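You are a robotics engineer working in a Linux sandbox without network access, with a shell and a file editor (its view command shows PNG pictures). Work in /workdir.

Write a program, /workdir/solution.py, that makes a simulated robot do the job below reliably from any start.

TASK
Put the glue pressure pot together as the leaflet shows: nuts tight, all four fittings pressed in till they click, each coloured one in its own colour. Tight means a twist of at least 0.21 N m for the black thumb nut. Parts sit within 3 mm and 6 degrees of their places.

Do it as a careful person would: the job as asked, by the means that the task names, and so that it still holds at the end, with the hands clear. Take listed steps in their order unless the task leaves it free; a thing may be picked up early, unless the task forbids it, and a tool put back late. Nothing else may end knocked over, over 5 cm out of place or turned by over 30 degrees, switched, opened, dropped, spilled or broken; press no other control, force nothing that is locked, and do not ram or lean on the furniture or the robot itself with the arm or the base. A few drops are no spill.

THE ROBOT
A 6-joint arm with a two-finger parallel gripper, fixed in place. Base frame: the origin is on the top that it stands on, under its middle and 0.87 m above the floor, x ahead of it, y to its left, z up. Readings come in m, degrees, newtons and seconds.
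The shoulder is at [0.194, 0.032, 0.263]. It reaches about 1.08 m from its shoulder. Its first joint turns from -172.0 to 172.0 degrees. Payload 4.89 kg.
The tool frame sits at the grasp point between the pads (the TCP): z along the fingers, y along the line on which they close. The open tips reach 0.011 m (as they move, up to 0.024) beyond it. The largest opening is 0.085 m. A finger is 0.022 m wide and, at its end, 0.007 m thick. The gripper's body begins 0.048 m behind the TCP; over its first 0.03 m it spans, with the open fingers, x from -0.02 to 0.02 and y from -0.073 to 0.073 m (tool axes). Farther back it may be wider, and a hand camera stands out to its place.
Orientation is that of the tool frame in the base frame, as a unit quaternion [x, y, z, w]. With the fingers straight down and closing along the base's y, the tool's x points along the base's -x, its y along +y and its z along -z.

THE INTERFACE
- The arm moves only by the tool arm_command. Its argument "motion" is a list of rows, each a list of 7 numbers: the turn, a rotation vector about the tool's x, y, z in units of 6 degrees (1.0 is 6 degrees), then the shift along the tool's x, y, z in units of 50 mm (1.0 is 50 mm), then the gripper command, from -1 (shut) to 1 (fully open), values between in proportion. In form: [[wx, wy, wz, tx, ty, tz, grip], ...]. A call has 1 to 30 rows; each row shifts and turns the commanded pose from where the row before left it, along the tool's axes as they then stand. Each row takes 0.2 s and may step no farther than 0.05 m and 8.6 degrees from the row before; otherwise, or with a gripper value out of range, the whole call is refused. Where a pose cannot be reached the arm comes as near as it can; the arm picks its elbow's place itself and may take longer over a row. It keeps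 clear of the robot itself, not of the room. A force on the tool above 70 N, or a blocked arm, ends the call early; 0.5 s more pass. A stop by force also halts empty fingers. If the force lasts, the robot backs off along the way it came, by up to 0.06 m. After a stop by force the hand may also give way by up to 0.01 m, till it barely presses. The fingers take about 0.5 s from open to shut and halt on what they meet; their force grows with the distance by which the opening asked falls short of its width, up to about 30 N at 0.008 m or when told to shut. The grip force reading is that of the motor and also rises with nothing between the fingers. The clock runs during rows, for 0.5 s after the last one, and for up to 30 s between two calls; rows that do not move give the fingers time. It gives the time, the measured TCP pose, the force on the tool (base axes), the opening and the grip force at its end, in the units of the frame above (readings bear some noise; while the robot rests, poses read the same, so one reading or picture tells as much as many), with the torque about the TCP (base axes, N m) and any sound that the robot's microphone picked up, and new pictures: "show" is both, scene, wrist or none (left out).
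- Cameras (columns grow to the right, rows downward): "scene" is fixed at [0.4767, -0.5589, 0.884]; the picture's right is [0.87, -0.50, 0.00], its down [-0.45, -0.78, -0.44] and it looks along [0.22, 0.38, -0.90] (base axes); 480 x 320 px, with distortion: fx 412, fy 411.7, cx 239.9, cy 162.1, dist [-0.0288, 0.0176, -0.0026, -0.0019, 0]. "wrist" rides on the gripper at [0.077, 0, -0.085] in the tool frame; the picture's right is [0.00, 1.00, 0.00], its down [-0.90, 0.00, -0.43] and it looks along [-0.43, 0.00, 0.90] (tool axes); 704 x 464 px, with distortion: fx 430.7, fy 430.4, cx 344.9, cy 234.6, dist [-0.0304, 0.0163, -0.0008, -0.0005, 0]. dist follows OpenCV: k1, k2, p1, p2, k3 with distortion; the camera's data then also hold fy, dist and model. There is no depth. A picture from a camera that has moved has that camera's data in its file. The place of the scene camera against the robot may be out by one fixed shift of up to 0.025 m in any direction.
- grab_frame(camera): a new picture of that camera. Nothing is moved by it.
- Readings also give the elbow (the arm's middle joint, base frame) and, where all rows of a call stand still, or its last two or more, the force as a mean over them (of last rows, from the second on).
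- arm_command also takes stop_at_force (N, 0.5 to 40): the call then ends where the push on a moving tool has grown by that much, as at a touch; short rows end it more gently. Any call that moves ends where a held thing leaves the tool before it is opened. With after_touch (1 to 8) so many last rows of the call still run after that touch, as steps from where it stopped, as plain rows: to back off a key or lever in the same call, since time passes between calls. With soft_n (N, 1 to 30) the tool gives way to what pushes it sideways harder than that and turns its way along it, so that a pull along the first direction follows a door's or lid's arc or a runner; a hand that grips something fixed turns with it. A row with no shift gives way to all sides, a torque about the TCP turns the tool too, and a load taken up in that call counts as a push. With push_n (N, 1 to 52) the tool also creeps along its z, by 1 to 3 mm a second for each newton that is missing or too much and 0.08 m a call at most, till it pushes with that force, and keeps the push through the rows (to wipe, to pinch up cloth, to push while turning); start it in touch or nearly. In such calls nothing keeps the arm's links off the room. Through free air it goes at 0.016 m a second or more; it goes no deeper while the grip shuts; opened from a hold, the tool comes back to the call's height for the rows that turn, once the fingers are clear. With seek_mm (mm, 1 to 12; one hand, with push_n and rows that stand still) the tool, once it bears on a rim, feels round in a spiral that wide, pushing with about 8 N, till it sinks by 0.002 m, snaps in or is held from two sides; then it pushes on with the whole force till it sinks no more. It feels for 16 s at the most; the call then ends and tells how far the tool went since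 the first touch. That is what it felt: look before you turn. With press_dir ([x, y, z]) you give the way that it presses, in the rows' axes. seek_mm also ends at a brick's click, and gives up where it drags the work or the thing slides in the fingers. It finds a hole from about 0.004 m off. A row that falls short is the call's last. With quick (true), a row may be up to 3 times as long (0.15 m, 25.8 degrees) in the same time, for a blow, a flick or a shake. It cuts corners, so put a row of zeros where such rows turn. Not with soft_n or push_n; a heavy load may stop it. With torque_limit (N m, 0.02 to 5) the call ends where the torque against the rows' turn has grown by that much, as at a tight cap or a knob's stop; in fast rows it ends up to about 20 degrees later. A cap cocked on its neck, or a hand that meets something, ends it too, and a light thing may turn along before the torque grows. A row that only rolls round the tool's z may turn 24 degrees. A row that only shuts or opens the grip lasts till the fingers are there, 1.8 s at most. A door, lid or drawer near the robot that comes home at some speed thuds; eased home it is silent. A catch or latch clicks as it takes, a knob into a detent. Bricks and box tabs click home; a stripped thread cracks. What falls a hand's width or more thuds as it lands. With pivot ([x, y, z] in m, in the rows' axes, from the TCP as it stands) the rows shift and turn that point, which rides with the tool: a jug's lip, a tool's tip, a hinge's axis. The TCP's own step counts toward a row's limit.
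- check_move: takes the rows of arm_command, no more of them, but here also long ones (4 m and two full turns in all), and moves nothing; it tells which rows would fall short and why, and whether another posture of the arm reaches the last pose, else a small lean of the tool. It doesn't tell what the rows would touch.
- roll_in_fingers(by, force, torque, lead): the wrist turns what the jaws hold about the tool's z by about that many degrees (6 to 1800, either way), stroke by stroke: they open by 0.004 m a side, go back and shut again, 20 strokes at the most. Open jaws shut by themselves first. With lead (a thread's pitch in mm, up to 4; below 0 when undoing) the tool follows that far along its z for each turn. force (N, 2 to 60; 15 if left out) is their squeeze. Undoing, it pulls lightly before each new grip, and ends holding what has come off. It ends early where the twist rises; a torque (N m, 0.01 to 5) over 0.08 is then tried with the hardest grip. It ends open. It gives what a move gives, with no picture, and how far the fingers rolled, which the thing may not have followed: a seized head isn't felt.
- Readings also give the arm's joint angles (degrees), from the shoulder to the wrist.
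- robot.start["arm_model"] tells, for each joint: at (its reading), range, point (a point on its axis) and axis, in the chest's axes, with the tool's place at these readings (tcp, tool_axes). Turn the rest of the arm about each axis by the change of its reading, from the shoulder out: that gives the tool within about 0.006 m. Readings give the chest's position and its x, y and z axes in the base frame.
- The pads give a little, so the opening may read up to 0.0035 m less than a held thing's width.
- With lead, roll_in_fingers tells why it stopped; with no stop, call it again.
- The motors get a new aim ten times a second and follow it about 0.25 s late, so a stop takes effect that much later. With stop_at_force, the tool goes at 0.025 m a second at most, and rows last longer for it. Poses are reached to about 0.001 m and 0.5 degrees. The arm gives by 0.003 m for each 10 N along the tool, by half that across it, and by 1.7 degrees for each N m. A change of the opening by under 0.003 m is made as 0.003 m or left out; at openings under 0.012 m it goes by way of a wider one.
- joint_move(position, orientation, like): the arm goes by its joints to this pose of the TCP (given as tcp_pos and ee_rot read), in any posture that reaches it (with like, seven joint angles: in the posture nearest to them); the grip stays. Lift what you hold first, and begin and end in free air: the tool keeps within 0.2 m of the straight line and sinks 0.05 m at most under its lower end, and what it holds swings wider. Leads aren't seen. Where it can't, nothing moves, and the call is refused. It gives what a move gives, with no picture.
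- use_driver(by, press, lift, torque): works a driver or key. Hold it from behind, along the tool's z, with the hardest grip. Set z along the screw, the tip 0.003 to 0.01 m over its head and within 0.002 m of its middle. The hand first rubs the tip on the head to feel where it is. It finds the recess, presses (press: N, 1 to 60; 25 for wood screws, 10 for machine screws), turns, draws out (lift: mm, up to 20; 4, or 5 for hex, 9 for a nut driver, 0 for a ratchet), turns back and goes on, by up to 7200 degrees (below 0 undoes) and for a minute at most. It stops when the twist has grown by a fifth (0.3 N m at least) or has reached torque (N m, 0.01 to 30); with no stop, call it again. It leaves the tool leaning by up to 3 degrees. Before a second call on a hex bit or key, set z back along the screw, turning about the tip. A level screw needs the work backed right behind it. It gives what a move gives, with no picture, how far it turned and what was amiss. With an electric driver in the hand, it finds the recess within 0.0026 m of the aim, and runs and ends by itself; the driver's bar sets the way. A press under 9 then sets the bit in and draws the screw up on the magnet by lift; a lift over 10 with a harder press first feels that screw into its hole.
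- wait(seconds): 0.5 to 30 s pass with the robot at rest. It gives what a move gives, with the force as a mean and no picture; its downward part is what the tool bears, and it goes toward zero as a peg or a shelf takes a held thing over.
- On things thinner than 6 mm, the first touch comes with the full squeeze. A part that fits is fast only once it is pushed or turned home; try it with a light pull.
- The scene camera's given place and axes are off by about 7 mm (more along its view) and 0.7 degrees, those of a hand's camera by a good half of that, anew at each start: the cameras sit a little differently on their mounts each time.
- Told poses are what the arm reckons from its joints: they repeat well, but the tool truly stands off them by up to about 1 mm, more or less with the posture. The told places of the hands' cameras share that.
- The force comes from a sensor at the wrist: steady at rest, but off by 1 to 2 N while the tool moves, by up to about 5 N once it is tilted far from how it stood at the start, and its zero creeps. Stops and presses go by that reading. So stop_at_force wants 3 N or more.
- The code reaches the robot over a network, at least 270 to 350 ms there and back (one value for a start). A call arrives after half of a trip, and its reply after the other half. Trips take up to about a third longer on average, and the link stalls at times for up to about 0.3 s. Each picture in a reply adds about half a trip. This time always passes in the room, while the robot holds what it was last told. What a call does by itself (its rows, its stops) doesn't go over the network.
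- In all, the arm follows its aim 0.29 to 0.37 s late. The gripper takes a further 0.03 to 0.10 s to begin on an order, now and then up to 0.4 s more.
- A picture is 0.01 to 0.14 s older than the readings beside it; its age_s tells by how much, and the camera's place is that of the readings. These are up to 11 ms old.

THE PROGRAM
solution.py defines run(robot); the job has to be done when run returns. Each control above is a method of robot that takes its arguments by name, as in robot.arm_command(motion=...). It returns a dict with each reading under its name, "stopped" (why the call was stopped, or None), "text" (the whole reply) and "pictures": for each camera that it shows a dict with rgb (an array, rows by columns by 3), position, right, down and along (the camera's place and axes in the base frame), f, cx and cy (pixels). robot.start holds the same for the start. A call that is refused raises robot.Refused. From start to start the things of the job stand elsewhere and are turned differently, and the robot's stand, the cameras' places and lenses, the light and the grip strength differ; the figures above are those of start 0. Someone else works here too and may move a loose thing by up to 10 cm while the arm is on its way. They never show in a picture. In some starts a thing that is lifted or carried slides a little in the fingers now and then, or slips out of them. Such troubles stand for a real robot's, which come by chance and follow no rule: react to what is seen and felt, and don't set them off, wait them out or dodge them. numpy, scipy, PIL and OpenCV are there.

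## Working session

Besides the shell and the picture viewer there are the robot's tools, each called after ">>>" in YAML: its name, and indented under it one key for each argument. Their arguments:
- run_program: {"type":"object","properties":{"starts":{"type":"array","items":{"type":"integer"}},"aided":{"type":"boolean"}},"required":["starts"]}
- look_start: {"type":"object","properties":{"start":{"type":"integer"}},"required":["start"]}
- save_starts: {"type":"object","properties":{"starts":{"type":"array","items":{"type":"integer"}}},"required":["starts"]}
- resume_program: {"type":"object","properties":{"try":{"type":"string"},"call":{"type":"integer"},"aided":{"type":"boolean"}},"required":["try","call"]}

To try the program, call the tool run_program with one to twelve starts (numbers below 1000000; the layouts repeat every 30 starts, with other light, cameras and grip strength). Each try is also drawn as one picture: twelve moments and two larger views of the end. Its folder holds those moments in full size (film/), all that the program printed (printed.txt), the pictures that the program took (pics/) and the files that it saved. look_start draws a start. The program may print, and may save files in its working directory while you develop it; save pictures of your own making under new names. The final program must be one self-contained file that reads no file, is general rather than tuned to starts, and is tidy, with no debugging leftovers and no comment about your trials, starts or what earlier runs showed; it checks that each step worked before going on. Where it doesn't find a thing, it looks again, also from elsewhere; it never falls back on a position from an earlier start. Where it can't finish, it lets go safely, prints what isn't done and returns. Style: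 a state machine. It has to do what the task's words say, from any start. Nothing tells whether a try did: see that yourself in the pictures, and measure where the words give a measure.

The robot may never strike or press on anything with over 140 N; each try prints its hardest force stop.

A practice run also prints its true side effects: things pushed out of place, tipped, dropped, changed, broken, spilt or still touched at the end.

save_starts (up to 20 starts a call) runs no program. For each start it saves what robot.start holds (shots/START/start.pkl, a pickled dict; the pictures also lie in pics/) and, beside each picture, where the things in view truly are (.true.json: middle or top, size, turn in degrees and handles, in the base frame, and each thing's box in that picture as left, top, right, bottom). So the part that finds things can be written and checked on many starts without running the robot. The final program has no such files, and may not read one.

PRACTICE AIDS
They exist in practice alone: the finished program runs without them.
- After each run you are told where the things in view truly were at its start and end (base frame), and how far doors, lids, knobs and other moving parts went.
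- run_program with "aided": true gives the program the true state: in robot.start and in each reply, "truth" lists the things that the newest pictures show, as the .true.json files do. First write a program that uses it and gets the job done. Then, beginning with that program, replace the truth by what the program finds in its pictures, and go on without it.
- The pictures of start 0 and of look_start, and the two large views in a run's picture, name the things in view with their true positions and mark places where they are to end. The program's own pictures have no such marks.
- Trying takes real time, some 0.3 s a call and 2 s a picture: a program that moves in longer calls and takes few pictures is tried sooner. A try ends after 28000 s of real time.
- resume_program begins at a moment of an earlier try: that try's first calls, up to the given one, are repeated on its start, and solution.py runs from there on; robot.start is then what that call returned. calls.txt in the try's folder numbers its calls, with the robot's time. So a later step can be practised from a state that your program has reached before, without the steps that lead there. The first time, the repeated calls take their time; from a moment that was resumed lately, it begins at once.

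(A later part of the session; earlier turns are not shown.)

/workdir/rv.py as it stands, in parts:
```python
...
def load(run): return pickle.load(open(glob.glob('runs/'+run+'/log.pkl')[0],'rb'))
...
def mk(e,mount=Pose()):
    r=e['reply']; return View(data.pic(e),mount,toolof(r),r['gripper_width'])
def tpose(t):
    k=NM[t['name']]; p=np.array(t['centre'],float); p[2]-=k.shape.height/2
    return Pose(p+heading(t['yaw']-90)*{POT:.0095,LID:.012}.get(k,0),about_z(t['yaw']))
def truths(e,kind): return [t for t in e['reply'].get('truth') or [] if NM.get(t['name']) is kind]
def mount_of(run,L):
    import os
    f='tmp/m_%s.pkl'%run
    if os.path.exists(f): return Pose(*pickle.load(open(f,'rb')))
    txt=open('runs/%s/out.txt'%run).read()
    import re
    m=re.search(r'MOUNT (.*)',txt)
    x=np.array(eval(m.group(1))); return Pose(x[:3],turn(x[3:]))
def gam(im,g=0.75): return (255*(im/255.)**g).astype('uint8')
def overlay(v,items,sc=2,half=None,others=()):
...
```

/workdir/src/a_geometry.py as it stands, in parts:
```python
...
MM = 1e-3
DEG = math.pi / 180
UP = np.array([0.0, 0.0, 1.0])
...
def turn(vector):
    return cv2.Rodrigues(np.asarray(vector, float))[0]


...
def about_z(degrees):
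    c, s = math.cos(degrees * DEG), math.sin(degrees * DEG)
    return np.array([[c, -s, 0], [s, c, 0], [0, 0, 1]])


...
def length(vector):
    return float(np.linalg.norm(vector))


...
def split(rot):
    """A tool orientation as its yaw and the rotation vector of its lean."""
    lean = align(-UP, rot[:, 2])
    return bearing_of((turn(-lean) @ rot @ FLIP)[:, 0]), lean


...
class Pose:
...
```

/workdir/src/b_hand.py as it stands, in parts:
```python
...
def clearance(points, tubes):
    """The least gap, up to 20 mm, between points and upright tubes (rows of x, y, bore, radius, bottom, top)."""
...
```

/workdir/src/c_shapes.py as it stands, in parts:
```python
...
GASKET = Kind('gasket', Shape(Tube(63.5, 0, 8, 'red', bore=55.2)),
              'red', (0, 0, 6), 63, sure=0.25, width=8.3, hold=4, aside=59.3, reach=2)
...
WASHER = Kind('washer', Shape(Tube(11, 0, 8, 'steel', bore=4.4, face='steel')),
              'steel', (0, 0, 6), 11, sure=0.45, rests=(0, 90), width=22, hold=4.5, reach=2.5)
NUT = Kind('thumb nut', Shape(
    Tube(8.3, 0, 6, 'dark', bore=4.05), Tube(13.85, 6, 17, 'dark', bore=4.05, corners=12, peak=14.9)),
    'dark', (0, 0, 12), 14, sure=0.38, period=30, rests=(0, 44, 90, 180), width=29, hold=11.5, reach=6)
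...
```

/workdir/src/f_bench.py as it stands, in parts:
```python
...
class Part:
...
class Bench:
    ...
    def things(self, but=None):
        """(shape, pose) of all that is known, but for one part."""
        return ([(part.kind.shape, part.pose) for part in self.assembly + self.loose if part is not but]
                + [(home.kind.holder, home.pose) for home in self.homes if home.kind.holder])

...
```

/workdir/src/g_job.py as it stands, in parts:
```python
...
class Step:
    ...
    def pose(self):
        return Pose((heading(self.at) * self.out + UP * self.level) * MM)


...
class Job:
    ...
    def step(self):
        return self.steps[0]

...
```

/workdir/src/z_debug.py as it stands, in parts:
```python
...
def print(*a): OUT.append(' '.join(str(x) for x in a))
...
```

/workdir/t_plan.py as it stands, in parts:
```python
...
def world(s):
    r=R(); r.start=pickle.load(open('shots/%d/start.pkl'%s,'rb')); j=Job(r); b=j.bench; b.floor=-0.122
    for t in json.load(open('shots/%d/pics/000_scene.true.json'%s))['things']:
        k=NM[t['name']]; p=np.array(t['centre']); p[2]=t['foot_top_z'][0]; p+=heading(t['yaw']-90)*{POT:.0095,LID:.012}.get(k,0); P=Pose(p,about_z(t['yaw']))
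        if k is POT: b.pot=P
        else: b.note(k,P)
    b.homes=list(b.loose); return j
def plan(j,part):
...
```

>>> run_program:
  starts: [0,2,3,5,6,7,15,17]
  aided: true

```text
start 0: the program ran to its end; ended at 551 s after 119 calls; force stops 0; side effects: none; picture: runs/018_start0/film.png
truly, at the start (base frame, m): pressure pot middle [0.73, -0.227, -0.061], turned -21.0 degrees; glue strainer middle [0.854, -0.348, -0.084], turned -45.0 degrees; lid gasket middle [0.982, -0.411, -0.118], turned -45.0 degrees; pressure pot lid middle [0.544, 0.029, -0.107], turned -45.0 degrees; thick washer middle [0.584, -0.12, -0.118], turned -45.0 degrees; thick washer middle [0.628, -0.076, -0.118], turned -45.0 degrees; thick washer middle [0.672, -0.032, -0.118], turned -45.0 degrees; black thumb nut middle [0.405, -0.033, -0.113], turned -45.0 degrees; black thumb nut middle [0.453, -0.081, -0.113], turned -45.0 degrees; black thumb nut middle [0.501, -0.129, -0.113], turned -45.0 degrees; blue air regulator middle [0.798, -0.411, -0.089], turned -45.0 degrees; black pressure gauge middle [0.858, -0.471, -0.097], turned -45.0 degrees; red safety valve middle [0.918, -0.532, -0.095], turned -45.0 degrees; brass riser pipe middle [0.914, -0.288, -0.068], turned -45.0 degrees
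truly, at the end (base frame, m): pressure pot middle [0.73, -0.227, -0.061], turned -23.0 degrees; glue strainer middle [0.727, -0.236, -0.078], turned -54.0 degrees; lid gasket middle [0.726, -0.237, -0.021], turned 24.0 degrees; pressure pot lid middle [0.73, -0.224, -0.002], turned -23.0 degrees; thick washer middle [0.757, -0.166, -0.005], turned -37.0 degrees; thick washer middle [0.65, -0.245, -0.005], turned -25.0 degrees; thick washer middle [0.672, -0.032, -0.118], turned -45.0 degrees; black thumb nut middle [0.405, -0.033, -0.113], turned -45.0 degrees; black thumb nut middle [0.453, -0.081, -0.113], turned -45.0 degrees; black thumb nut middle [0.501, -0.129, -0.113], turned -45.0 degrees; blue air regulator middle [0.798, -0.411, -0.089], turned -45.0 degrees; black pressure gauge middle [0.858, -0.471, -0.097], turned -45.0 degrees; red safety valve middle [0.918, -0.532, -0.095], turned -45.0 degrees; brass riser pipe middle [0.914, -0.288, -0.068], turned -45.0 degrees; pressure pot leaflet middle [0.93, 0.02, 0.003], turned -50.0 degrees; fittings board middle [0.918, -0.411, -0.111], turned -45.0 degrees
CHECK: the washer does not seem to be in its place
The washer is nowhere to be seen.
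Not done: fit the washer, fit the washer, fit the thumb nut, fit the t

start 2: the program ran to its end; ended at 1353 s after 240 calls; force stops 0; side effects: none; picture: runs/018_start2/film.png
truly, at the start (base frame, m): pressure pot middle [0.77, -0.239, -0.061], turned -48.0 degrees; glue strainer middle [0.854, -0.348, -0.084], turned -45.0 degrees; lid gasket middle [0.982, -0.411, -0.118], turned -45.0 degrees; pressure pot lid middle [0.539, 0.026, -0.107], turned -42.0 degrees; thick washer middle [0.586, -0.121, -0.118], turned -42.0 degrees; thick washer middle [0.628, -0.075, -0.118], turned -42.0 degrees; thick washer middle [0.67, -0.029, -0.118], turned -42.0 degrees; black thumb nut middle [0.403, -0.043, -0.113], turned -42.0 degrees; black thumb nut middle [0.454, -0.089, -0.113], turned -42.0 degrees; black thumb nut middle [0.504, -0.134, -0.113], turned -42.0 degrees; blue air regulator middle [0.798, -0.411, -0.089], turned -45.0 degrees; black pressure gauge middle [0.858, -0.471, -0.097], turned -45.0 degrees; red safety valve middle [0.918, -0.532, -0.095], turned -45.0 degrees; brass riser pipe middle [0.914, -0.288, -0.068], turned -45.0 degrees; lid board middle [0.534, -0.033, -0.126], turned -42.0 degrees
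truly, at the end (base frame, m): pressure pot middle [0.767, -0.238, -0.061], turned -48.0 degrees; pressure pot lid middle [0.769, -0.236, -0.002], turned -47.0 degrees; black thumb nut middle [0.776, -0.318, 0.007], turned -11.0 degrees; black thumb nut middle [0.688, -0.221, 0.007], turned -14.0 degrees; black thumb nut middle [0.816, -0.193, 0.007], turned -2.0 degrees; blue air regulator middle [0.751, -0.205, 0.014], turned -47.0 degrees; black pressure gauge middle [0.73, -0.271, 0.006], turned -50.0 degrees; red safety valve middle [0.798, -0.256, 0.008], turned -47.0 degrees; brass riser pipe middle [0.76, -0.244, -0.005], turned -46.0 degrees; fittings board middle [0.918, -0.411, -0.111], turned -45.0 degrees; pressure pot leaflet middle [0.943, 0.01, 0.003], turned -48.0 degrees
The pressure pot is put together.

start 3: the program ran to its end; ended at 1367 s after 252 calls; force stops 0; side effects: none; picture: runs/018_start3/film.png
truly, at the start (base frame, m): pressure pot middle [0.701, -0.216, -0.061], turned -37.0 degrees; glue strainer middle [0.854, -0.348, -0.084], turned -45.0 degrees; lid gasket middle [0.982, -0.411, -0.118], turned -45.0 degrees; pressure pot lid middle [0.544, 0.029, -0.107], turned -45.0 degrees; thick washer middle [0.584, -0.12, -0.118], turned -45.0 degrees; thick washer middle [0.628, -0.076, -0.118], turned -45.0 degrees; thick washer middle [0.672, -0.032, -0.118], turned -45.0 degrees; black thumb nut middle [0.405, -0.033, -0.113], turned -45.0 degrees; black thumb nut middle [0.453, -0.081, -0.113], turned -45.0 degrees; black thumb nut middle [0.501, -0.129, -0.113], turned -45.0 degrees; blue air regulator middle [0.798, -0.411, -0.089], turned -45.0 degrees; black pressure gauge middle [0.858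, -0.471, -0.097], turned -45.0 degrees; red safety valve middle [0.918, -0.532, -0.095], turned -45.0 degrees; brass riser pipe middle [0.914, -0.288, -0.068], turned -45.0 degrees; lid board middle [0.536, -0.03, -0.126], turned -45.0 degrees
truly, at the end (base frame, m): pressure pot middle [0.698, -0.217, -0.061], turned -39.0 degrees; lid gasket middle [0.692, -0.226, -0.021], turned 10.0 degrees; pressure pot lid middle [0.7, -0.214, -0.002], turned -39.0 degrees; black thumb nut middle [0.72, -0.295, 0.007], turned -11.0 degrees; black thumb nut middle [0.617, -0.213, 0.007], turned -47.0 degrees; black thumb nut middle [0.74, -0.165, 0.007], turned -11.0 degrees; blue air regulator middle [0.678, -0.187, 0.014], turned -37.0 degrees; black pressure gauge middle [0.668, -0.255, 0.006], turned -40.0 degrees; red safety valve middle [0.732, -0.23, 0.008], turned -38.0 degrees; brass riser pipe middle [0.693, -0.224, -0.005], turned -39.0 degrees; pressure pot leaflet middle [0.937, 0.009, 0.003], turned -42.0 degrees; fittings board middle [0.918, -0.412, -0.111], turned -45.0 degrees; lid board middle [0.536, -0.03, -0.126], turned -45.0 degrees
APPROACH: the washer is not where it was
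The pressure pot is put together.

start 5: the program ran to its end; ended at 1352 s after 240 calls; force stops 0; side effects: none; picture: runs/018_start5/film.png
truly, at the start (base frame, m): pressure pot middle [0.732, -0.19, -0.061], turned -28.0 degrees; glue strainer middle [0.854, -0.348, -0.084], turned -45.0 degrees; lid gasket middle [0.981, -0.412, -0.118], turned -45.0 degrees; pressure pot lid middle [0.548, 0.026, -0.107], turned -45.0 degrees; thick washer middle [0.587, -0.123, -0.118], turned -45.0 degrees; thick washer middle [0.631, -0.079, -0.118], turned -45.0 degrees; thick washer middle [0.675, -0.036, -0.118], turned -45.0 degrees; black thumb nut middle [0.408, -0.034, -0.113], turned -45.0 degrees; black thumb nut middle [0.456, -0.083, -0.113], turned -45.0 degrees; black thumb nut middle [0.504, -0.131, -0.113], turned -45.0 degrees; blue air regulator middle [0.798, -0.412, -0.089], turned -45.0 degrees; black pressure gauge middle [0.858, -0.472, -0.097], turned -45.0 degrees; red safety valve middle [0.918, -0.532, -0.095], turned -45.0 degrees; brass riser pipe middle [0.914, -0.288, -0.068], turned -45.0 degrees; lid board middle [0.539, -0.032, -0.126], turned -45.0 degrees
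truly, at the end (base frame, m): pressure pot middle [0.729, -0.187, -0.061], turned -29.0 degrees; pressure pot lid middle [0.731, -0.185, -0.002], turned -30.0 degrees; black thumb nut middle [0.763, -0.26, 0.007], turned -6.0 degrees; black thumb nut middle [0.649, -0.196, 0.007], turned 3.0 degrees; black thumb nut middle [0.762, -0.129, 0.007], turned -7.0 degrees; blue air regulator middle [0.705, -0.161, 0.014], turned -61.0 degrees; black pressure gauge middle [0.706, -0.23, 0.006], turned -27.0 degrees; red safety valve middle [0.765, -0.195, 0.008], turned -27.0 degrees; brass riser pipe middle [0.725, -0.195, -0.005], turned -28.0 degrees; pressure pot leaflet middle [0.962, -0.006, 0.003], turned -61.0 degrees; fittings board middle [0.918, -0.411, -0.111], turned -45.0 degrees; lid board middle [0.539, -0.032, -0.126], turned -45.0 degrees
The pressure pot is put together.

start 6: the program ran to its end; ended at 369 s after 75 calls; force stops 0; side effects: none; picture: runs/018_start6/film.png
truly, at the start (base frame, m): pressure pot middle [0.778, -0.232, -0.061], turned -49.0 degrees; glue strainer middle [0.854, -0.348, -0.084], turned -45.0 degrees; lid gasket middle [0.981, -0.412, -0.118], turned -45.0 degrees; pressure pot lid middle [0.539, 0.034, -0.107], turned -41.0 degrees; thick washer middle [0.588, -0.112, -0.118], turned -41.0 degrees; thick washer middle [0.629, -0.066, -0.118], turned -41.0 degrees; thick washer middle [0.67, -0.019, -0.118], turned -41.0 degrees; black thumb nut middle [0.404, -0.037, -0.113], turned -41.0 degrees; black thumb nut middle [0.455, -0.082, -0.113], turned -41.0 degrees; black thumb nut middle [0.506, -0.127, -0.113], turned -41.0 degrees; blue air regulator middle [0.798, -0.412, -0.089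], turned -45.0 degrees; black pressure gauge middle [0.858, -0.472, -0.097], turned -45.0 degrees; red safety valve middle [0.918, -0.532, -0.095], turned -45.0 degrees; brass riser pipe middle [0.914, -0.288, -0.068], turned -45.0 degrees; lid board middle [0.534, -0.025, -0.126], turned -41.0 degrees
truly, at the end (base frame, m): pressure pot middle [0.778, -0.232, -0.061], turned -49.0 degrees; glue strainer middle [0.772, -0.239, -0.078], turned -49.0 degrees; lid gasket middle [0.981, -0.412, -0.118], turned -45.0 degrees; thick washer middle [0.588, -0.112, -0.118], turned -41.0 degrees; thick washer middle [0.629, -0.066, -0.118], turned -41.0 degrees; thick washer middle [0.67, -0.019, -0.118], turned -41.0 degrees; red safety valve middle [0.918, -0.532, -0.095], turned -45.0 degrees; fittings board middle [0.918, -0.412, -0.111], turned -45.0 degrees; yellow cloth middle [1.156, -0.299, -0.114], its own corners [[1.128, -0.333, -0.111], [1.225, -0.393, -0.129], [1.09, -0.297, -0.119], [1.131, -0.224, -0.125]], 23% lying open; pressure pot leaflet middle [0.86, 0.043, 0.003], turned -45.0 degrees
ot where it was
APPROACH: the gasket is not where it was
APPROACH: the gasket is not where it was
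APPROACH: the gasket is not where it was
APPROACH: the gasket is not where it was
Not done: fit the gasket, fit the lid, fit the washer, fit the washer,

start 7: the program ran to its end; ended at 1399 s after 253 calls; force stops 0; side effects: none; picture: runs/018_start7/film.png
truly, at the start (base frame, m): pressure pot middle [0.706, -0.189, -0.061], turned -41.0 degrees; glue strainer middle [0.854, -0.348, -0.084], turned -45.0 degrees; lid gasket middle [0.981, -0.412, -0.118], turned -45.0 degrees; pressure pot lid middle [0.538, 0.028, -0.107], turned -43.0 degrees; thick washer middle [0.583, -0.119, -0.118], turned -43.0 degrees; thick washer middle [0.625, -0.074, -0.118], turned -43.0 degrees; thick washer middle [0.667, -0.028, -0.118], turned -43.0 degrees; black thumb nut middle [0.401, -0.039, -0.113], turned -43.0 degrees; black thumb nut middle [0.451, -0.085, -0.113], turned -43.0 degrees; black thumb nut middle [0.501, -0.132, -0.113], turned -43.0 degrees; blue air regulator middle [0.798, -0.412, -0.089], turned -45.0 degrees; black pressure gauge middle [0.858, -0.472, -0.097], turned -45.0 degrees; red safety valve middle [0.918, -0.532, -0.095], turned -45.0 degrees; brass riser pipe middle [0.914, -0.288, -0.068], turned -45.0 degrees; lid board middle [0.531, -0.031, -0.126], turned -43.0 degrees
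truly, at the end (base frame, m): pressure pot middle [0.707, -0.189, -0.061], turned -41.0 degrees; lid gasket middle [0.7, -0.196, -0.021], turned 6.0 degrees; pressure pot lid middle [0.71, -0.187, -0.002], turned -42.0 degrees; black thumb nut middle [0.725, -0.268, 0.007], turned -11.0 degrees; black thumb nut middle [0.626, -0.181, 0.007], turned -12.0 degrees; black thumb nut middle [0.751, -0.139, 0.007], turned -10.0 degrees; blue air regulator middle [0.689, -0.158, 0.014], turned -40.0 degrees; black pressure gauge middle [0.675, -0.226, 0.006], turned -41.0 degrees; red safety valve middle [0.741, -0.204, 0.008], turned -38.0 degrees; brass riser pipe middle [0.702, -0.196, -0.005], turned -42.0 degrees; pressure pot leaflet middle [0.944, -0.005, 0.003], turned -31.0 degrees; lid board middle [0.531, -0.031, -0.126], turned -43.0 degrees; fittings board middle [0.918, -0.412, -0.111], turned -45.0 degrees
APPROACH: the thumb nut is not where it was
The pressure pot is put together.

start 15: the program ran to its end; ended at 1370 s after 257 calls; force stops 0; side effects: none; picture: runs/018_start15/film.png
truly, at the start (base frame, m): pressure pot middle [0.705, -0.227, -0.061], turned -55.0 degrees; glue strainer middle [0.853, -0.351, -0.084], turned -40.0 degrees; lid gasket middle [0.985, -0.405, -0.118], turned -40.0 degrees; pressure pot lid middle [0.541, 0.035, -0.107], turned -45.0 degrees; thick washer middle [0.58, -0.114, -0.118], turned -45.0 degrees; thick washer middle [0.624, -0.07, -0.118], turned -45.0 degrees; thick washer middle [0.668, -0.026, -0.118], turned -45.0 degrees; black thumb nut middle [0.401, -0.027, -0.113], turned -45.0 degrees; black thumb nut middle [0.45, -0.075, -0.113], turned -45.0 degrees; black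 thumb nut middle [0.498, -0.123, -0.113], turned -45.0 degrees; blue air regulator middle [0.801, -0.419, -0.089], turned -40.0 degrees; black pressure gauge middle [0.866, -0.474, -0.097], turned -40.0 degrees; red safety valve middle [0.931, -0.53, -0.095], turned -40.0 degrees; brass riser pipe middle [0.908, -0.287, -0.068], turned -40.0 degrees
truly, at the end (base frame, m): pressure pot middle [0.705, -0.227, -0.061], turned -56.0 degrees; pressure pot lid middle [0.707, -0.225, -0.002], turned -56.0 degrees; black thumb nut middle [0.702, -0.308, 0.007], turned -21.0 degrees; black thumb nut middle [0.628, -0.199, 0.007], turned 67.0 degrees; black thumb nut middle [0.76, -0.19, 0.007], turned 1.0 degrees; blue air regulator middle [0.694, -0.192, 0.014], turned -54.0 degrees; black pressure gauge middle [0.664, -0.254, 0.006], turned -58.0 degrees; red safety valve middle [0.733, -0.249, 0.008], turned 64.0 degrees; brass riser pipe middle [0.697, -0.231, -0.005], turned -56.0 degrees; pressure pot leaflet middle [0.892, 0.003, 0.003], turned -44.0 degrees; fittings board middle [0.921, -0.41, -0.111], turned -40.0 degrees; lid board middle [0.532, -0.023, -0.126], turned -45.0 degrees
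CARRY: the part slipped out of the fingers
CARRY: the part slipped out of the fingers
APPROACH: the red valve is not where it was
The pressure pot is put together.

start 17: the program ran to its end; ended at 1798 s after 334 calls; force stops 0; side effects: none; picture: runs/018_start17/film.png
truly, at the start (base frame, m): pressure pot middle [0.73, -0.27, -0.061], turned -39.0 degrees; glue strainer middle [0.854, -0.348, -0.084], turned -45.0 degrees; lid gasket middle [0.982, -0.411, -0.118], turned -45.0 degrees; pressure pot lid middle [0.544, 0.029, -0.107], turned -45.0 degrees; thick washer middle [0.584, -0.12, -0.118], turned -45.0 degrees; thick washer middle [0.628, -0.076, -0.118], turned -45.0 degrees; thick washer middle [0.672, -0.032, -0.118], turned -45.0 degrees; black thumb nut middle [0.405, -0.033, -0.113], turned -45.0 degrees; black thumb nut middle [0.453, -0.081, -0.113], turned -45.0 degrees; black thumb nut middle [0.501, -0.129, -0.113], turned -45.0 degrees; blue air regulator middle [0.798, -0.411, -0.089], turned -45.0 degrees; black pressure gauge middle [0.858, -0.471, -0.097], turned -45.0 degrees; red safety valve middle [0.918, -0.532, -0.095], turned -45.0 degrees; brass riser pipe middle [0.914, -0.288, -0.068], turned -45.0 degrees; lid board middle [0.536, -0.03, -0.126], turned -45.0 degrees
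truly, at the end (base frame, m): pressure pot middle [0.729, -0.27, -0.061], turned -39.0 degrees; lid gasket middle [0.724, -0.278, -0.021], turned 9.0 degrees; pressure pot lid middle [0.731, -0.267, -0.002], turned -39.0 degrees; thick washer middle [0.771, -0.219, -0.005], turned -39.0 degrees; thick washer middle [0.649, -0.265, -0.005], turned -18.0 degrees; thick washer middle [0.752, -0.348, -0.005], turned -38.0 degrees; black thumb nut middle [0.751, -0.348, 0.007], turned -14.0 degrees; black thumb nut middle [0.649, -0.266, 0.007], turned -17.0 degrees; black thumb nut middle [0.771, -0.218, 0.007], turned -15.0 degrees; blue air regulator middle [0.709, -0.24, 0.014], turned -68.0 degrees; black pressure gauge middle [0.824, -0.3, -0.108], turned 13.0 degrees; red safety valve middle [0.918, -0.531, -0.095], turned -45.0 degrees; brass riser pipe middle [0.724, -0.277, -0.005], turned -39.0 degrees; fittings board middle [0.918, -0.411, -0.111], turned -45.0 degrees; pressure pot leaflet middle [0.915, 0.007, 0.003], turned -33.0 degrees; yellow cloth middle [1.157, -0.298, -0.114], its own corners [[1.128, -0.333, -0.111], [1.225, -0.393, -0.129], [1.09, -0.297, -0.119], [1.131, -0.224, -0.125]], 23% lying open

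GRASP: something is in the way of the black gauge
APPROACH: there is no way to take the black gauge
GRASP: something is in the way of the black gauge
GRASP: something is in the way of the black gauge
Not done: fit the black gauge, fit the red valve.
```

```bash
cd /workdir; export OMP_NUM_THREADS=1 OPENBLAS_NUM_THREADS=1; grep -A14 -m1 "^check     washer" runs/018_start0/out.txt | cut -c1-190; tail -5 runs/018_start0/out.txt | cut -c1-150; echo; grep -m6 "gasket " runs/018_start6/out.txt | cut -c1-190; echo; grep -A40 -m1 "^locate    gauge" runs/018_start17/out.txt | cut -c1-170
```

```text
check     washer   #69 t321 c0.2 s0.81 s0.38 s0.38 support 0.38 miss [ 0.5 -0.2 -0. ] err [-2.5 -0.3  0.1] tilt 0/0 yaw 30
locate    washer   #71 t331 c0.4 r0.77 r0.77 [ 0.628 -0.076 -0.118] err [ 0.1 -0.3 -0.2] tilt 0/0 yaw 45
approach  washer   #72 t336 c0.9 s0.69 [ 0.628 -0.076 -0.118] err [ 0.1 -0.2 -0.1] tilt 0/0 yaw 45 stage 0 yaw -7 lean 0
grasp     washer   #75 t342 c0.0  w 21.6 grip 30
aim       washer   #77 t348 c0.6 h0.69 s0.79 h0.64 s0.82 held err [ 1.1  0.1 -1.1] tilt 0/0 yaw 45 | pot err [-0.5 -0.3 -0.8] tilt 0/0 yaw 1 | yaw -0 lean 0
       the tool went since the first touch: [0.0015, 0.0021, -0.000 stopped in row 3: it sank and bears again, or is held from two sides;  [1.3, -0.6, 0.1]
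seat      washer   #80 t359 c0.0  at [ 1.9  2.3 -1.2] F [0.4, 0.1, 0.4]
check     washer   #83 t366 c0.2 s0.83 s0.22 s0.22 
CHECK: the washer does not seem to be in its place
locate    washer   #86 t377 c0.8 r0.39 r0.39 r0.00 
search    washer   #87 t382 c2.0  [ 0.649 -0.246 -0.005] err [-0.8 -0.6 -0.2] tilt 0/0 yaw 25
locate    washer   #89 t393 c0.9 r0.39 r0.39 r0.00 [ 0.649 -0.246 -0.005] err [-0.8 -0.6 -0.2] tilt 0/0 yaw 25
search    washer   #93 t416 c6.9  [ 0.462 -0.083 -0.113] err [-209.9  -50.7    4.8] tilt 90/0 yaw -135
locate    washer   #95 t427 c0.5 r0.00 r0.00 [ 0.462 -0.083 -0.113] err [-209.9  -50.7    4.8] tilt 90/0 yaw -135
search    washer   #96 t433 c1.7  [ 0.625 -0.285 -0.005] err [-24.6 -39.7  -0.3] tilt 0/0 yaw 25
The washer is nowhere to be seen.
search    washer   #116 t546 c0.0  [ 0.789 -0.205 -0.12 ] err [  32.4  -39.5 -114.7] tilt 0/0 yaw 37
give_up   washer   #116 t546 c0.0  
Not done: fit the washer, fit the washer, fit the thumb nut, fit the thumb nut, fit the thumb nut, fit the riser pipe, fit the blue regulator, fit the
finish    washer   #118 t550 c0.0  

      gasket err [ 1.4  4.3 -0.8] tilt 0/0 yaw 45
locate    gasket   #31 t181 c0.6 r0.85 r0.84 [ 0.981 -0.412 -0.119] err [ 0.   0.4 -1.4] tilt 0/0 yaw 45
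approach  gasket   #32 t187 c1.6 s0.22 
APPROACH: the gasket is not where it was
locate    gasket   #35 t199 c0.5 r0.84 r0.84 [ 0.981 -0.412 -0.12 ] err [-0.2  0.4 -1.6] tilt 0/0 yaw 45
approach  gasket   #36 t205 c1.6 s0.14 

locate    gauge    #262 t1428 c0.6 r0.86 r0.86 [ 0.858 -0.471 -0.097] err [-0.4 -0.4 -0.3] tilt 0/0 yaw -1
approach  gauge    #263 t1432 c0.5 s0.92 [ 0.858 -0.471 -0.097] err [-0.3 -0.  -0.3] tilt 0/0 yaw -1 stage 0 yaw 6 lean 4
grasp     gauge    #266 t1439 c0.0  w 39.5 grip 42
       stopped in row 10: the held thing left the tool; the commanded pose is [0.7, -0.2, 1.3]
CARRY: the part slipped out of the fingers
search    gauge    #270 t1450 c4.9  [ 0.799 -0.178 -0.105] err [-24.8 122.3   3.2] tilt 90/180 yaw 62
locate    gauge    #272 t1465 c1.1 r0.00 r0.00 r0.00 [ 0.799 -0.178 -0.105] err [-24.8 122.3   3.2] tilt 90/180 yaw 62
search    gauge    #272 t1465 c0.0  [ 0.775 -0.343 -0.11 ] err [-49.4 -42.8  -1.7] tilt 56/180 yaw -117
locate    gauge    #274 t1478 c0.9 r0.00 r0.00 [ 0.775 -0.343 -0.11 ] err [-49.4 -42.8  -1.7] tilt 56/180 yaw -117
search    gauge    #274 t1478 c0.0  [ 0.716 -0.728 -0.107] err [-107.8 -427.8    1.4] tilt 90/180 yaw 92
locate    gauge    #276 t1490 c0.3  [ 0.716 -0.728 -0.107] err [-107.8 -427.8    1.4] tilt 90/180 yaw 92
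search    gauge    #278 t1503 c7.5  [ 0.822 -0.299 -0.105] err [-1.7  0.9  2.6] tilt 180/180 yaw 79
locate    gauge    #280 t1517 c1.7 r0.71 r0.71 [ 0.823 -0.3   -0.109] err [-0.8 -0.2 -0.7] tilt 180/180 yaw 35
approach  gauge    #280 t1517 c3.0  
APPROACH: there is no way to take the black gauge
locate    gauge    #283 t1534 c1.6 r0.69 r0.69 [ 0.823 -0.3   -0.109] err [-0.9  0.  -1. ] tilt 180/180 yaw 169
approach  gauge    #285 t1548 c3.4 s0.56 [ 0.824 -0.301 -0.109] err [-0.4 -0.5 -1. ] tilt 180/180 yaw -152 stage 2 yaw -141 lean 36
grasp     gauge    #286 t1552 c0.0  
GRASP: something is in the way of the black gauge
locate    gauge    #289 t1565 c1.7 r0.70 r0.69 [ 0.823 -0.3   -0.108] err [-0.7 -0.1  0. ] tilt 180/180 yaw -4
approach  gauge    #291 t1579 c3.6 s0.59 [ 0.824 -0.3   -0.108] err [-0.3 -0.2  0. ] tilt 180/180 yaw 72 stage 2 yaw -149 lean 32
grasp     gauge    #292 t1583 c0.0  
GRASP: something is in the way of the black gauge
locate    gauge    #295 t1597 c1.7 r0.70 r0.70 [ 0.823 -0.3   -0.109] err [-0.8 -0.  -0.6] tilt 180/180 yaw 31
approach  gauge    #297 t1611 c3.6 s0.58 [ 0.823 -0.301 -0.109] err [-0.6 -0.5 -0.6] tilt 180/180 yaw -174 stage 2 yaw -143 lean 32
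grasp     gauge    #298 t1615 c0.0  
GRASP: something is in the way of the black gauge
locate    gauge    #301 t1628 c1.6 r0.70 r0.70 [ 0.823 -0.3   -0.108] err [-0.8  0.  -0.2] tilt 180/180 yaw -15
approach  gauge    #303 t1643 c3.6 s0.57 [ 0.824 -0.3   -0.108] err [-0.4 -0.4 -0.2] tilt 180/180 yaw 73 stage 2 yaw -144 lean 32
grasp     gauge    #304 t1646 c0.0  
GRASP: something is in the way of the black gauge
locate    gauge    #307 t1660 c1.6 r0.69 r0.69 [ 0.823 -0.3   -0.109] err [-0.8 -0.1 -0.7] tilt 180/180 yaw 94
approach  gauge    #309 t1674 c3.8 s0.58 [ 0.824 -0.301 -0.109] err [-0.5 -0.6 -0.6] tilt 180/180 yaw 171 stage 2 yaw -140 lean 36
grasp     gauge    #310 t1678 c0.0  
GRASP: something is in the way of the black gauge
locate    gauge    #313 t1691 c1.7 r0.70 r0.70 [ 0.823 -0.3   -0.108] err [-0.8 -0.1 -0.4] tilt 180/180 yaw 88
approach  gauge    #315 t1706 c4.0 s0.59 [ 0.824 -0.3   -0.108] err [-0.1 -0.2 -0.4] tilt 180/180 yaw -130 stage 2 yaw -147 lean 32
grasp     gauge    #316 t1710 c0.0  
GRASP: something is in the way of the black gauge
locate    gauge    #319 t1724 c1.6 r0.68 r0.68 [ 0.823 -0.3   -0.109] err [-0.8 -0.1 -0.8] tilt 180/180 yaw -10
approach  gauge    #319 t1724 c3.3  
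```

```bash
cd /workdir; export OMP_NUM_THREADS=1 OPENBLAS_NUM_THREADS=1; python - <<'E'
from rv import *
ims=[]
run='018_start0'; L=load(run); m=mount_of(run,L)
for i in (69,83,86):
    v=mk(L[i],m); t=[t for t in truths(L[i],WASHER) if t['centre'][2]>-0.05][-1]
    ims.append(cv2.resize(overlay(v,[(WASHER.shape,tpose(t))],sc=4,half=58),(704//2+112,464)))
run='018_start6'; L=load(run); m=mount_of(run,L)
v=mk(L[32],m); a=overlay(v,[(GASKET.shape,tpose(truths(L[32],GASKET)[0]))],sc=1)
run='018_start17'; L=load(run); m=mount_of(run,L)
b=gam(mk(L[285],m).rgb); c=gam(mk(L[283],m).rgb); d=gam(mk(L[278],m).rgb)
top=np.hstack(ims); top=np.hstack([top,np.zeros((464,1408-top.shape[1],3),'uint8')])
cv2.imwrite('tmp/o.png',np.vstack([top,np.hstack([a,b]),np.hstack([c,d])])[...,::-1])
for i in (285,286,291,292): print(L[i]['reply']['tcp_pos'],L[i]['reply']['wrist_force'],L[i]['reply']['stopped'],L[i]['reply']['joint angles'],np.round(L[i]['kw']['motion'],2)[:2],len(L[i]['kw']['motion']))
E
```

```text
[0.8253, -0.2986, -0.0536] [0.9, 0.1, -0.1] None [-21.9, 84.9, 0.0, 23.8, 89.6, 121.1, 124.3] [[0.04 0.01 0.   0.26 0.   0.34 0.27]
 [0.   0.   0.   0.   0.   0.   0.27]] 4
[0.826, -0.2982, -0.0996] [0.3, -0.5, 1.9] stopped in row 12: the force on the tool changed by as much as was asked; the commanded pose now lies on the row's line, as far along as the tool got [-22.0, 91.4, 0.0, 16.9, 88.7, 120.7, 124.7] [[ 0.07 -0.01  0.01  0.    0.01 -0.    0.27]
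 [ 0.    0.    0.    0.05  0.    0.07  0.27]] 12
[0.8248, -0.2988, -0.0521] [1.3, 0.1, 0.5] None [-23.4, 85.4, 0.0, 20.9, 86.6, 115.6, 129.6] [[-0.01  0.07  0.01  0.22  0.01  0.34  0.27]
 [-0.   -0.   -0.    0.22  0.    0.35  0.27]] 5
[0.8261, -0.2996, -0.0994] [0.7, 0.6, 2.4] stopped in row 12: the force on the tool changed by as much as was asked; the commanded pose now lies on the row's line, as far along as the tool got [-23.4, 91.9, 0.0, 14.3, 86.5, 115.7, 129.6] [[ 0.01 -0.    0.   -0.    0.01  0.    0.27]
 [ 0.    0.    0.    0.05  0.    0.08  0.27]] 12
```

View /workdir/tmp/o.png

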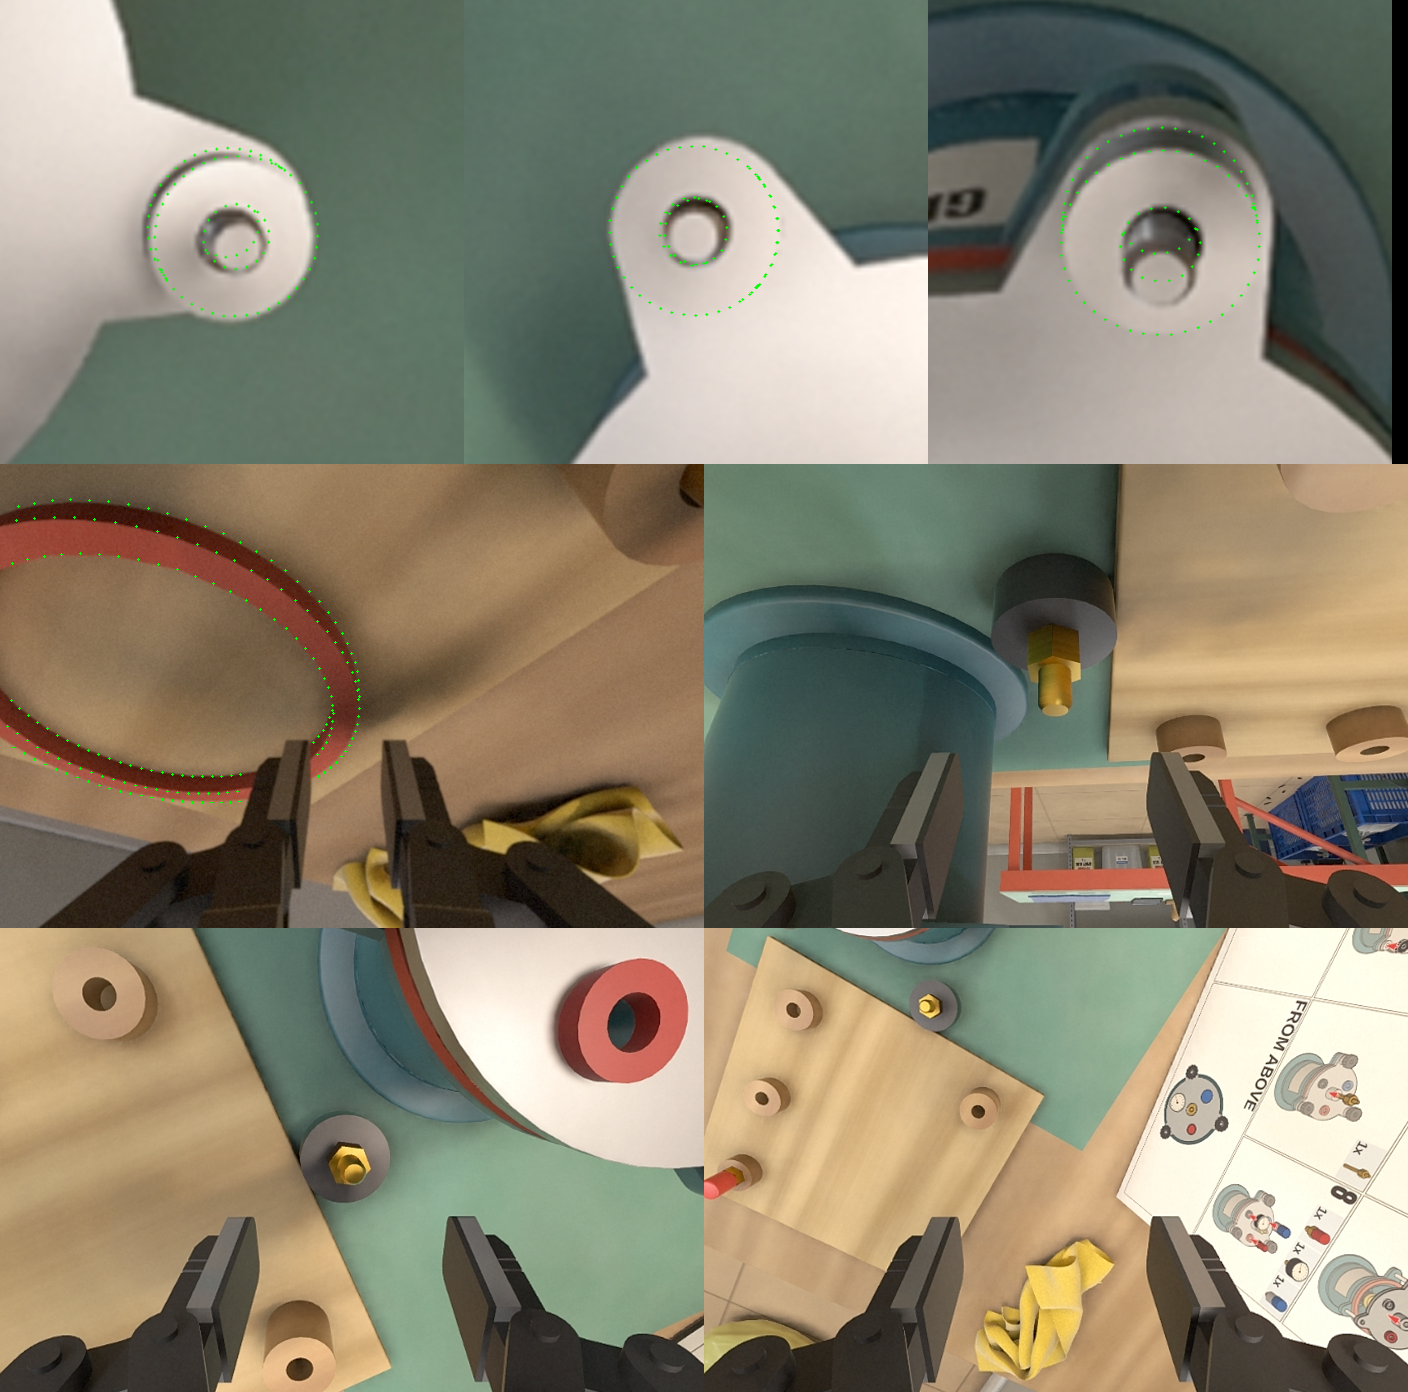

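```bash
cd /workdir; export OMP_NUM_THREADS=1 OPENBLAS_NUM_THREADS=1; cat > slips.py <<'E'
from rv import *
import os
for d in sorted(sum((glob.glob('runs/%s*/log.pkl'%a) for a in sys.argv[1:]),[])):
    L=pickle.load(open(d,'rb')); tg=None
    for i,e in enumerate(L):
        r=e['reply']
        if i and 'kw' in e and e['kw'].get('motion') and e['kw']['motion'][-1][6]==-1:
            pw=L[i-1]['reply']['gripper_width']
            if L[i-1].get('kw',{}).get('motion',[[0]*7])[-1][6]!=-1: tg=(r['t'],r['tcp_pos'],i)
            elif pw>0.005 and (r['gripper_width']<pw/2 or 'left the tool' in (r['stopped'] or '')):
                print(d.split('/')[1],i,e['tag'],e.get('name'),'w %.0f'%(pw/MM),'call spans %.1f..%.1f s after grip'%(L[i-1]['reply']['t']-tg[0],r['t']-tg[0]),'rise %.0f away %.0f'%((r['tcp_pos'][2]-tg[1][2])/MM,length(np.subtract(r['tcp_pos'],tg[1])[:2])/MM),'rows',len(e['kw']['motion']),str(r['stopped'])[:18])
E
python slips.py 013 014 015 016 017 018; grep -B1 -A12 -m1 "slipped" runs/018_start15/out.txt | cut -c1-150;  grep -A22 "slipped" runs/018_start15/out.txt | tail -22| cut -c1-150
```

```text
016_start1 150 carry thumb nut w 29 call spans 34.5..36.5 s after grip rise -32 away 149 rows 10 stopped in row 6: 
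018_start15 116 carry thumb nut w 30 call spans 2.1..4.3 s after grip rise 70 away 95 rows 17 stopped in row 7: 
018_start15 126 carry thumb nut w 29 call spans 2.2..4.6 s after grip rise 123 away 118 rows 16 stopped in row 9: 
018_start17 48 carry lid w 25 call spans 2.0..4.5 s after grip rise 62 away 133 rows 21 stopped in row 8: 
018_start17 267 carry black gauge w 40 call spans 2.1..5.0 s after grip rise 145 away 131 rows 18 stopped in row 10:
       stopped in row 7: the held thing left the tool; the commanded pose is  [-0.7, 0.0, 0.2]
CARRY: the part slipped out of the fingers
search    nut      #119 t468 c3.9  [ 0.486 -0.101 -0.116] err [ 0.2 -1.4 -3.5] tilt 0/0 yaw -1
locate    nut      #121 t481 c1.1 r0.70 r0.70 [ 0.486 -0.101 -0.114] err [ 0.2 -0.9 -0.8] tilt 0/0 yaw -1
approach  nut      #122 t486 c0.2 s0.75 [ 0.486 -0.101 -0.114] err [ 0.3 -0.7 -0.8] tilt 0/0 yaw -0 stage 0 yaw 1 lean 0
grasp     nut      #125 t492 c0.0  w 28.8 grip 28
       stopped in row 9: the held thing left the tool; the commanded pose is  [-0.1, 0.4, 0.3]
CARRY: the part slipped out of the fingers
search    nut      #129 t502 c4.6  [ 0.557 -0.15  -0.117] err [ 0.2 -0.8 -3.9] tilt 0/0 yaw 2
locate    nut      #131 t516 c1.2 r0.71 r0.71 [ 0.557 -0.149 -0.114] err [ 0.4  0.  -1. ] tilt 0/0 yaw -0
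approach  nut      #132 t521 c0.1 s0.75 [ 0.557 -0.149 -0.114] err [ 0.5  0.1 -1. ] tilt 0/0 yaw -0 stage 0 yaw -19 lean 0
grasp     nut      #135 t526 c0.0  w 28.8 grip 27
aim       nut      #138 t538 c3.2 h0.68 s0.77 h0.63 s0.75 h0.63 s0.76 held err [ 0.1 -0.4 -0.4] tilt 0/2 yaw 0 | pot err [ 0.8  0.2 -0.9] tilt 0/0 yaw
seat      nut      #139 t541 c0.0  at [-0.2 -0.2 -0.2] F [-0.4, 0.2, 1.2]
search    nut      #129 t502 c4.6  [ 0.557 -0.15  -0.117] err [ 0.2 -0.8 -3.9] tilt 0/0 yaw 2
locate    nut      #131 t516 c1.2 r0.71 r0.71 [ 0.557 -0.149 -0.114] err [ 0.4  0.  -1. ] tilt 0/0 yaw -0
approach  nut      #132 t521 c0.1 s0.75 [ 0.557 -0.149 -0.114] err [ 0.5  0.1 -1. ] tilt 0/0 yaw -0 stage 0 yaw -19 lean 0
grasp     nut      #135 t526 c0.0  w 28.8 grip 27
aim       nut      #138 t538 c3.2 h0.68 s0.77 h0.63 s0.75 h0.63 s0.76 held err [ 0.1 -0.4 -0.4] tilt 0/2 yaw 0 | pot err [ 0.8  0.2 -0.9] tilt 0/0 yaw
seat      nut      #139 t541 c0.0  at [-0.2 -0.2 -0.2] F [-0.4, 0.2, 1.2]
       None [-0.9, 1.1, 3.7]
thread    nut      #141 t550 c0.0  at [-0.7 -0.8 -1. ] F [-0.7, 0.8, 0.5]
check     nut      #144 t561 c0.2 s0.78 s0.58 s0.58 support 0.58 miss [ 0.2 -0.2 -0. ] err [ 0.3 -0.1  1. ] tilt 0/0 yaw -0
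locate    nut      #146 t571 c0.4 r0.72 r0.72 [ 0.402 -0.027 -0.114] err [ 0.8 -0.4 -0.9] tilt 0/0 yaw -0
approach  nut      #147 t576 c0.2 s0.76 [ 0.402 -0.027 -0.114] err [ 0.8 -0.1 -0.9] tilt 0/0 yaw -0 stage 0 yaw -0 lean 0
grasp     nut      #150 t582 c0.0  w 30.1 grip 28
aim       nut      #152 t591 c1.8 h0.69 s0.79 h0.74 s0.81 held err [ 0.1 -0.3 -0.5] tilt 0/1 yaw -1 | pot err [ 1.7  0.7 -1.1] tilt 0/0 yaw -1 | yaw 5
seat      nut      #153 t594 c0.0  at [-0.  -0.8 -0.1] F [-0.3, -0.2, 1.6]
       None [-0.5, 0.4, 3.6]
thread    nut      #155 t603 c0.0  at [-0.4 -0.3 -1. ] F [-0.4, 0.1, 0.0]
check     nut      #159 t614 c0.2 s0.75 s0.75 s0.75 support 0.75 miss [ 0.2 -0.7 -0. ] err [-0.6  0.2  0.9] tilt 0/0 yaw -0
      roll 900.0 None [-0.05, 0.01, 0.01] [0.0, 0.2, 0.1]
      roll 900.0 None [-0.06, -0.07, 0.01] [-0.4, 0.3, 0.7]
      roll 107.0 the twist at the wrist rose to the torque asked for [0.0, -0.02, 0.0] [-0.2, -0.2, 0.5]
      roll 900.0 None [0.05, -0.03, 0.01] [-0.1, -0.5, 0.3]
      roll 900.0 None [-0.03, -0.07, 0.01] [-0.4, 0.0, 0.1]
```

```bash
cd /workdir; export OMP_NUM_THREADS=1 OPENBLAS_NUM_THREADS=1; cat t_plan.py; python - <<'E'
import pickle
s=pickle.load(open('shots/17/start.pkl','rb')); print(s['arm_model'])
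E
```

```text
import sys,json,pickle,time
exec(''.join(open(f).read() for f in sorted(__import__('glob').glob('src/[a-g]_*.py'))))
NM={'pressure pot':POT,'glue strainer':STRAINER,'lid gasket':GASKET,'pressure pot lid':LID,'thick washer':WASHER,'black thumb nut':NUT,'blue air regulator':REGULATOR,'black pressure gauge':GAUGE,'red safety valve':VALVE,'brass riser pipe':RISER}
class R: Refused=KeyError
def world(s):
    r=R(); r.start=pickle.load(open('shots/%d/start.pkl'%s,'rb')); j=Job(r); b=j.bench; b.floor=-0.122
    for t in json.load(open('shots/%d/pics/000_scene.true.json'%s))['things']:
        k=NM[t['name']]; p=np.array(t['centre']); p[2]=t['foot_top_z'][0]; p+=heading(t['yaw']-90)*{POT:.0095,LID:.012}.get(k,0); P=Pose(p,about_z(t['yaw']))
        if k is POT: b.pot=P
        else: b.note(k,P)
    b.homes=list(b.loose); return j
def plan(j,part):
    b=j.bench; t0=time.time()
    for stage,berths in enumerate(j.berths()[:3 if part.pose.tilt>100 else 2]):
        tool=j.planner.grasp(part,berths,[])
        if tool: break
    else: return 'NONE %.1fs'%(time.time()-t0),None,None
    grip=tool.inverse@part.pose; c,berth,pose=j.planner.placing(part.kind,grip,berths,tool,part); g=pose@grip.inverse
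    c1=clearance(tool(hand_points(part.kind.spread)),b.tubes(-0.2,part)); c2=clearance((g+UP*berth.drop*MM)(hand_points(part.kind.loosened)),b.tubes(but=part))
    return '%s s%d y%.0f l%.0f c%.0f>y%.0f l%.0f c%.0f d%.0f %.1fs'%(part.kind.name.split()[-1][:4],stage,split(tool.rot)[0],slant(tool.rot),c1/MM,split(g.rot)[0],slant(g.rot),c2/MM,wrap(pose.yaw-b.pot.yaw,part.kind.period or (360 if part.kind is GAUGE else 1)),time.time()-t0),berth,pose
if __name__=='__main__':
  for s in map(int,sys.argv[1:]):
    j=world(s); b=j.bench; o=[]
    while j.steps:
        part=min([p for p in b.loose if p.kind is j.step.kind],key=lambda p:length(p.middle-b.pot.pos))
        o.append(plan(j,part)[0]); b.loose.remove(part); st=j.steps.pop(0); b.fitted.append(Part(st.kind,st.pose+UP*(-0.0078*(st.kind is NUT))))
    print(s,' | '.join(o))
{'at': [-6.52, -0.29, 0.0, 129.45, 129.15, 90.03, -6.5], 'range': [[-170.0, 170.0], [-95.0, 112.0], [0.0, 0.0], [2.0, 164.0], [-66.0, 273.0], [-170.0, 170.0], [-175.0, 175.0]], 'point': [[0.06, 0.0, 0.0], [0.0757, 0.1371, 0.0], [0.0757, 0.1371, 0.0], [0.0587, 0.0072, 0.425], [0.3607, -0.0273, 0.1775], [0.3751, 0.0989, 0.1775], [0.4744, 0.0875, 0.0775]], 'axis': [[0.0, 0.0, 1.0], [0.1135, 0.9935, 0.0], [0.0, 0.0, 0.0], [0.1135, 0.9935, 0.0], [-0.1135, -0.9935, 0.0], [-0.9935, 0.1135, 0.0001], [-0.0002, -0.0004, -1.0]], 'slides': [False, False, False, False, False, False, False], 'tcp': [0.4744, 0.0874, -0.0646], 'tool_axes': [[-1.0, 0.0004, 0.0002], [0.0004, 1.0, -0.0004], [-0.0002, -0.0004, -1.0]]}
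```

```bash
cd /workdir; export OMP_NUM_THREADS=1 OPENBLAS_NUM_THREADS=1; cat > t_cover.py <<'E'
from t_plan import *
rng=np.random.default_rng(1)
def upto(s,kind):
    j=world(s); b=j.bench
    while True:
        part=min([p for p in b.loose if p.kind is j.step.kind],key=lambda p:length(p.middle-b.pot.pos)); b.loose.remove(part)
        if j.step.kind is kind: return j,part
        st=j.steps.pop(0); b.fitted.append(Part(st.kind,st.pose+UP*(-0.0078*(st.kind is NUT))))
if __name__=='__main__':
  for kind in [globals()[n] for n in sys.argv[2:]]:
    for tilt in kind.rests:
        o=[]; n=0
        while n<int(sys.argv[1]):
            j,home=upto(int(rng.integers(30)),kind); b=j.bench
            xy=home.middle+(b.pot.pos-home.middle)*rng.uniform(0,0.9)+rng.normal(size=3)*0.03
            p=Part(kind,Pose(rot=about_z(rng.uniform(0,360))@turn([0,tilt*DEG,0]))); d=length((xy-b.pot.pos)[:2])
            p.pose=p.pose+(np.r_[xy[:2],-0.130 if d<0.12 else -0.122]-p.foot)
            low=np.array([[*b.pot.pos[:2],0,0.06,-9,9]]+[[*q.pos[:2],0,sh.radius,-9,9] for sh,q in b.things() if length((q.pos-b.pot.pos)[:2])>0.1])
            if clearance(p.pose(kind.shape.hull),low)<0.002 or d<0.06: continue
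            n+=1; b.loose.append(p); r=plan(j,p)[0]
            o.append((d,r))
        print(kind.name,tilt,' '.join('%.0f:%s'%(d/MM,'X' if r.startswith('NONE') else r.split()[1][1]) for d,r in sorted(o)),'max t',max(float(r.split()[-1][:-1]) for d,r in o),flush=True)
E
timeout 560 python t_cover.py 16 STRAINER WASHER NUT RISER > tmp/a.txt & timeout 560 python t_cover.py 16 REGULATOR GAUGE VALVE; wait; cat tmp/a.txt
```

```text
Traceback (most recent call last):
  File "/workdir/t_cover.py", line 14, in <module>
    j,home=upto(int(rng.integers(30)),kind); b=j.bench
           ~~~~^^^^^^^^^^^^^^^^^^^^^^^^^^^^
  File "/workdir/t_cover.py", line 4, in upto
    j=world(s); b=j.bench
  File "/workdir/t_plan.py", line 8, in world
    k=NM[t['name']]; p=np.array(t['centre']); p[2]=t['foot_top_z'][0]; p+=heading(t['yaw']-90)*{POT:.0095,LID:.012}.get(k,0); P=Pose(p,about_z(t['yaw']))
      ~~^^^^^^^^^^^
KeyError: 'pressure pot leaflet'
Traceback (most recent call last):
  File "/workdir/t_cover.py", line 14, in <module>
    j,home=upto(int(rng.integers(30)),kind); b=j.bench
           ~~~~^^^^^^^^^^^^^^^^^^^^^^^^^^^^
  File "/workdir/t_cover.py", line 4, in upto
    j=world(s); b=j.bench
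  File "/workdir/t_plan.py", line 8, in world
    k=NM[t['name']]; p=np.array(t['centre']); p[2]=t['foot_top_z'][0]; p+=heading(t['yaw']-90)*{POT:.0095,LID:.012}.get(k,0); P=Pose(p,about_z(t['yaw']))
      ~~^^^^^^^^^^^
KeyError: 'pressure pot leaflet'
```

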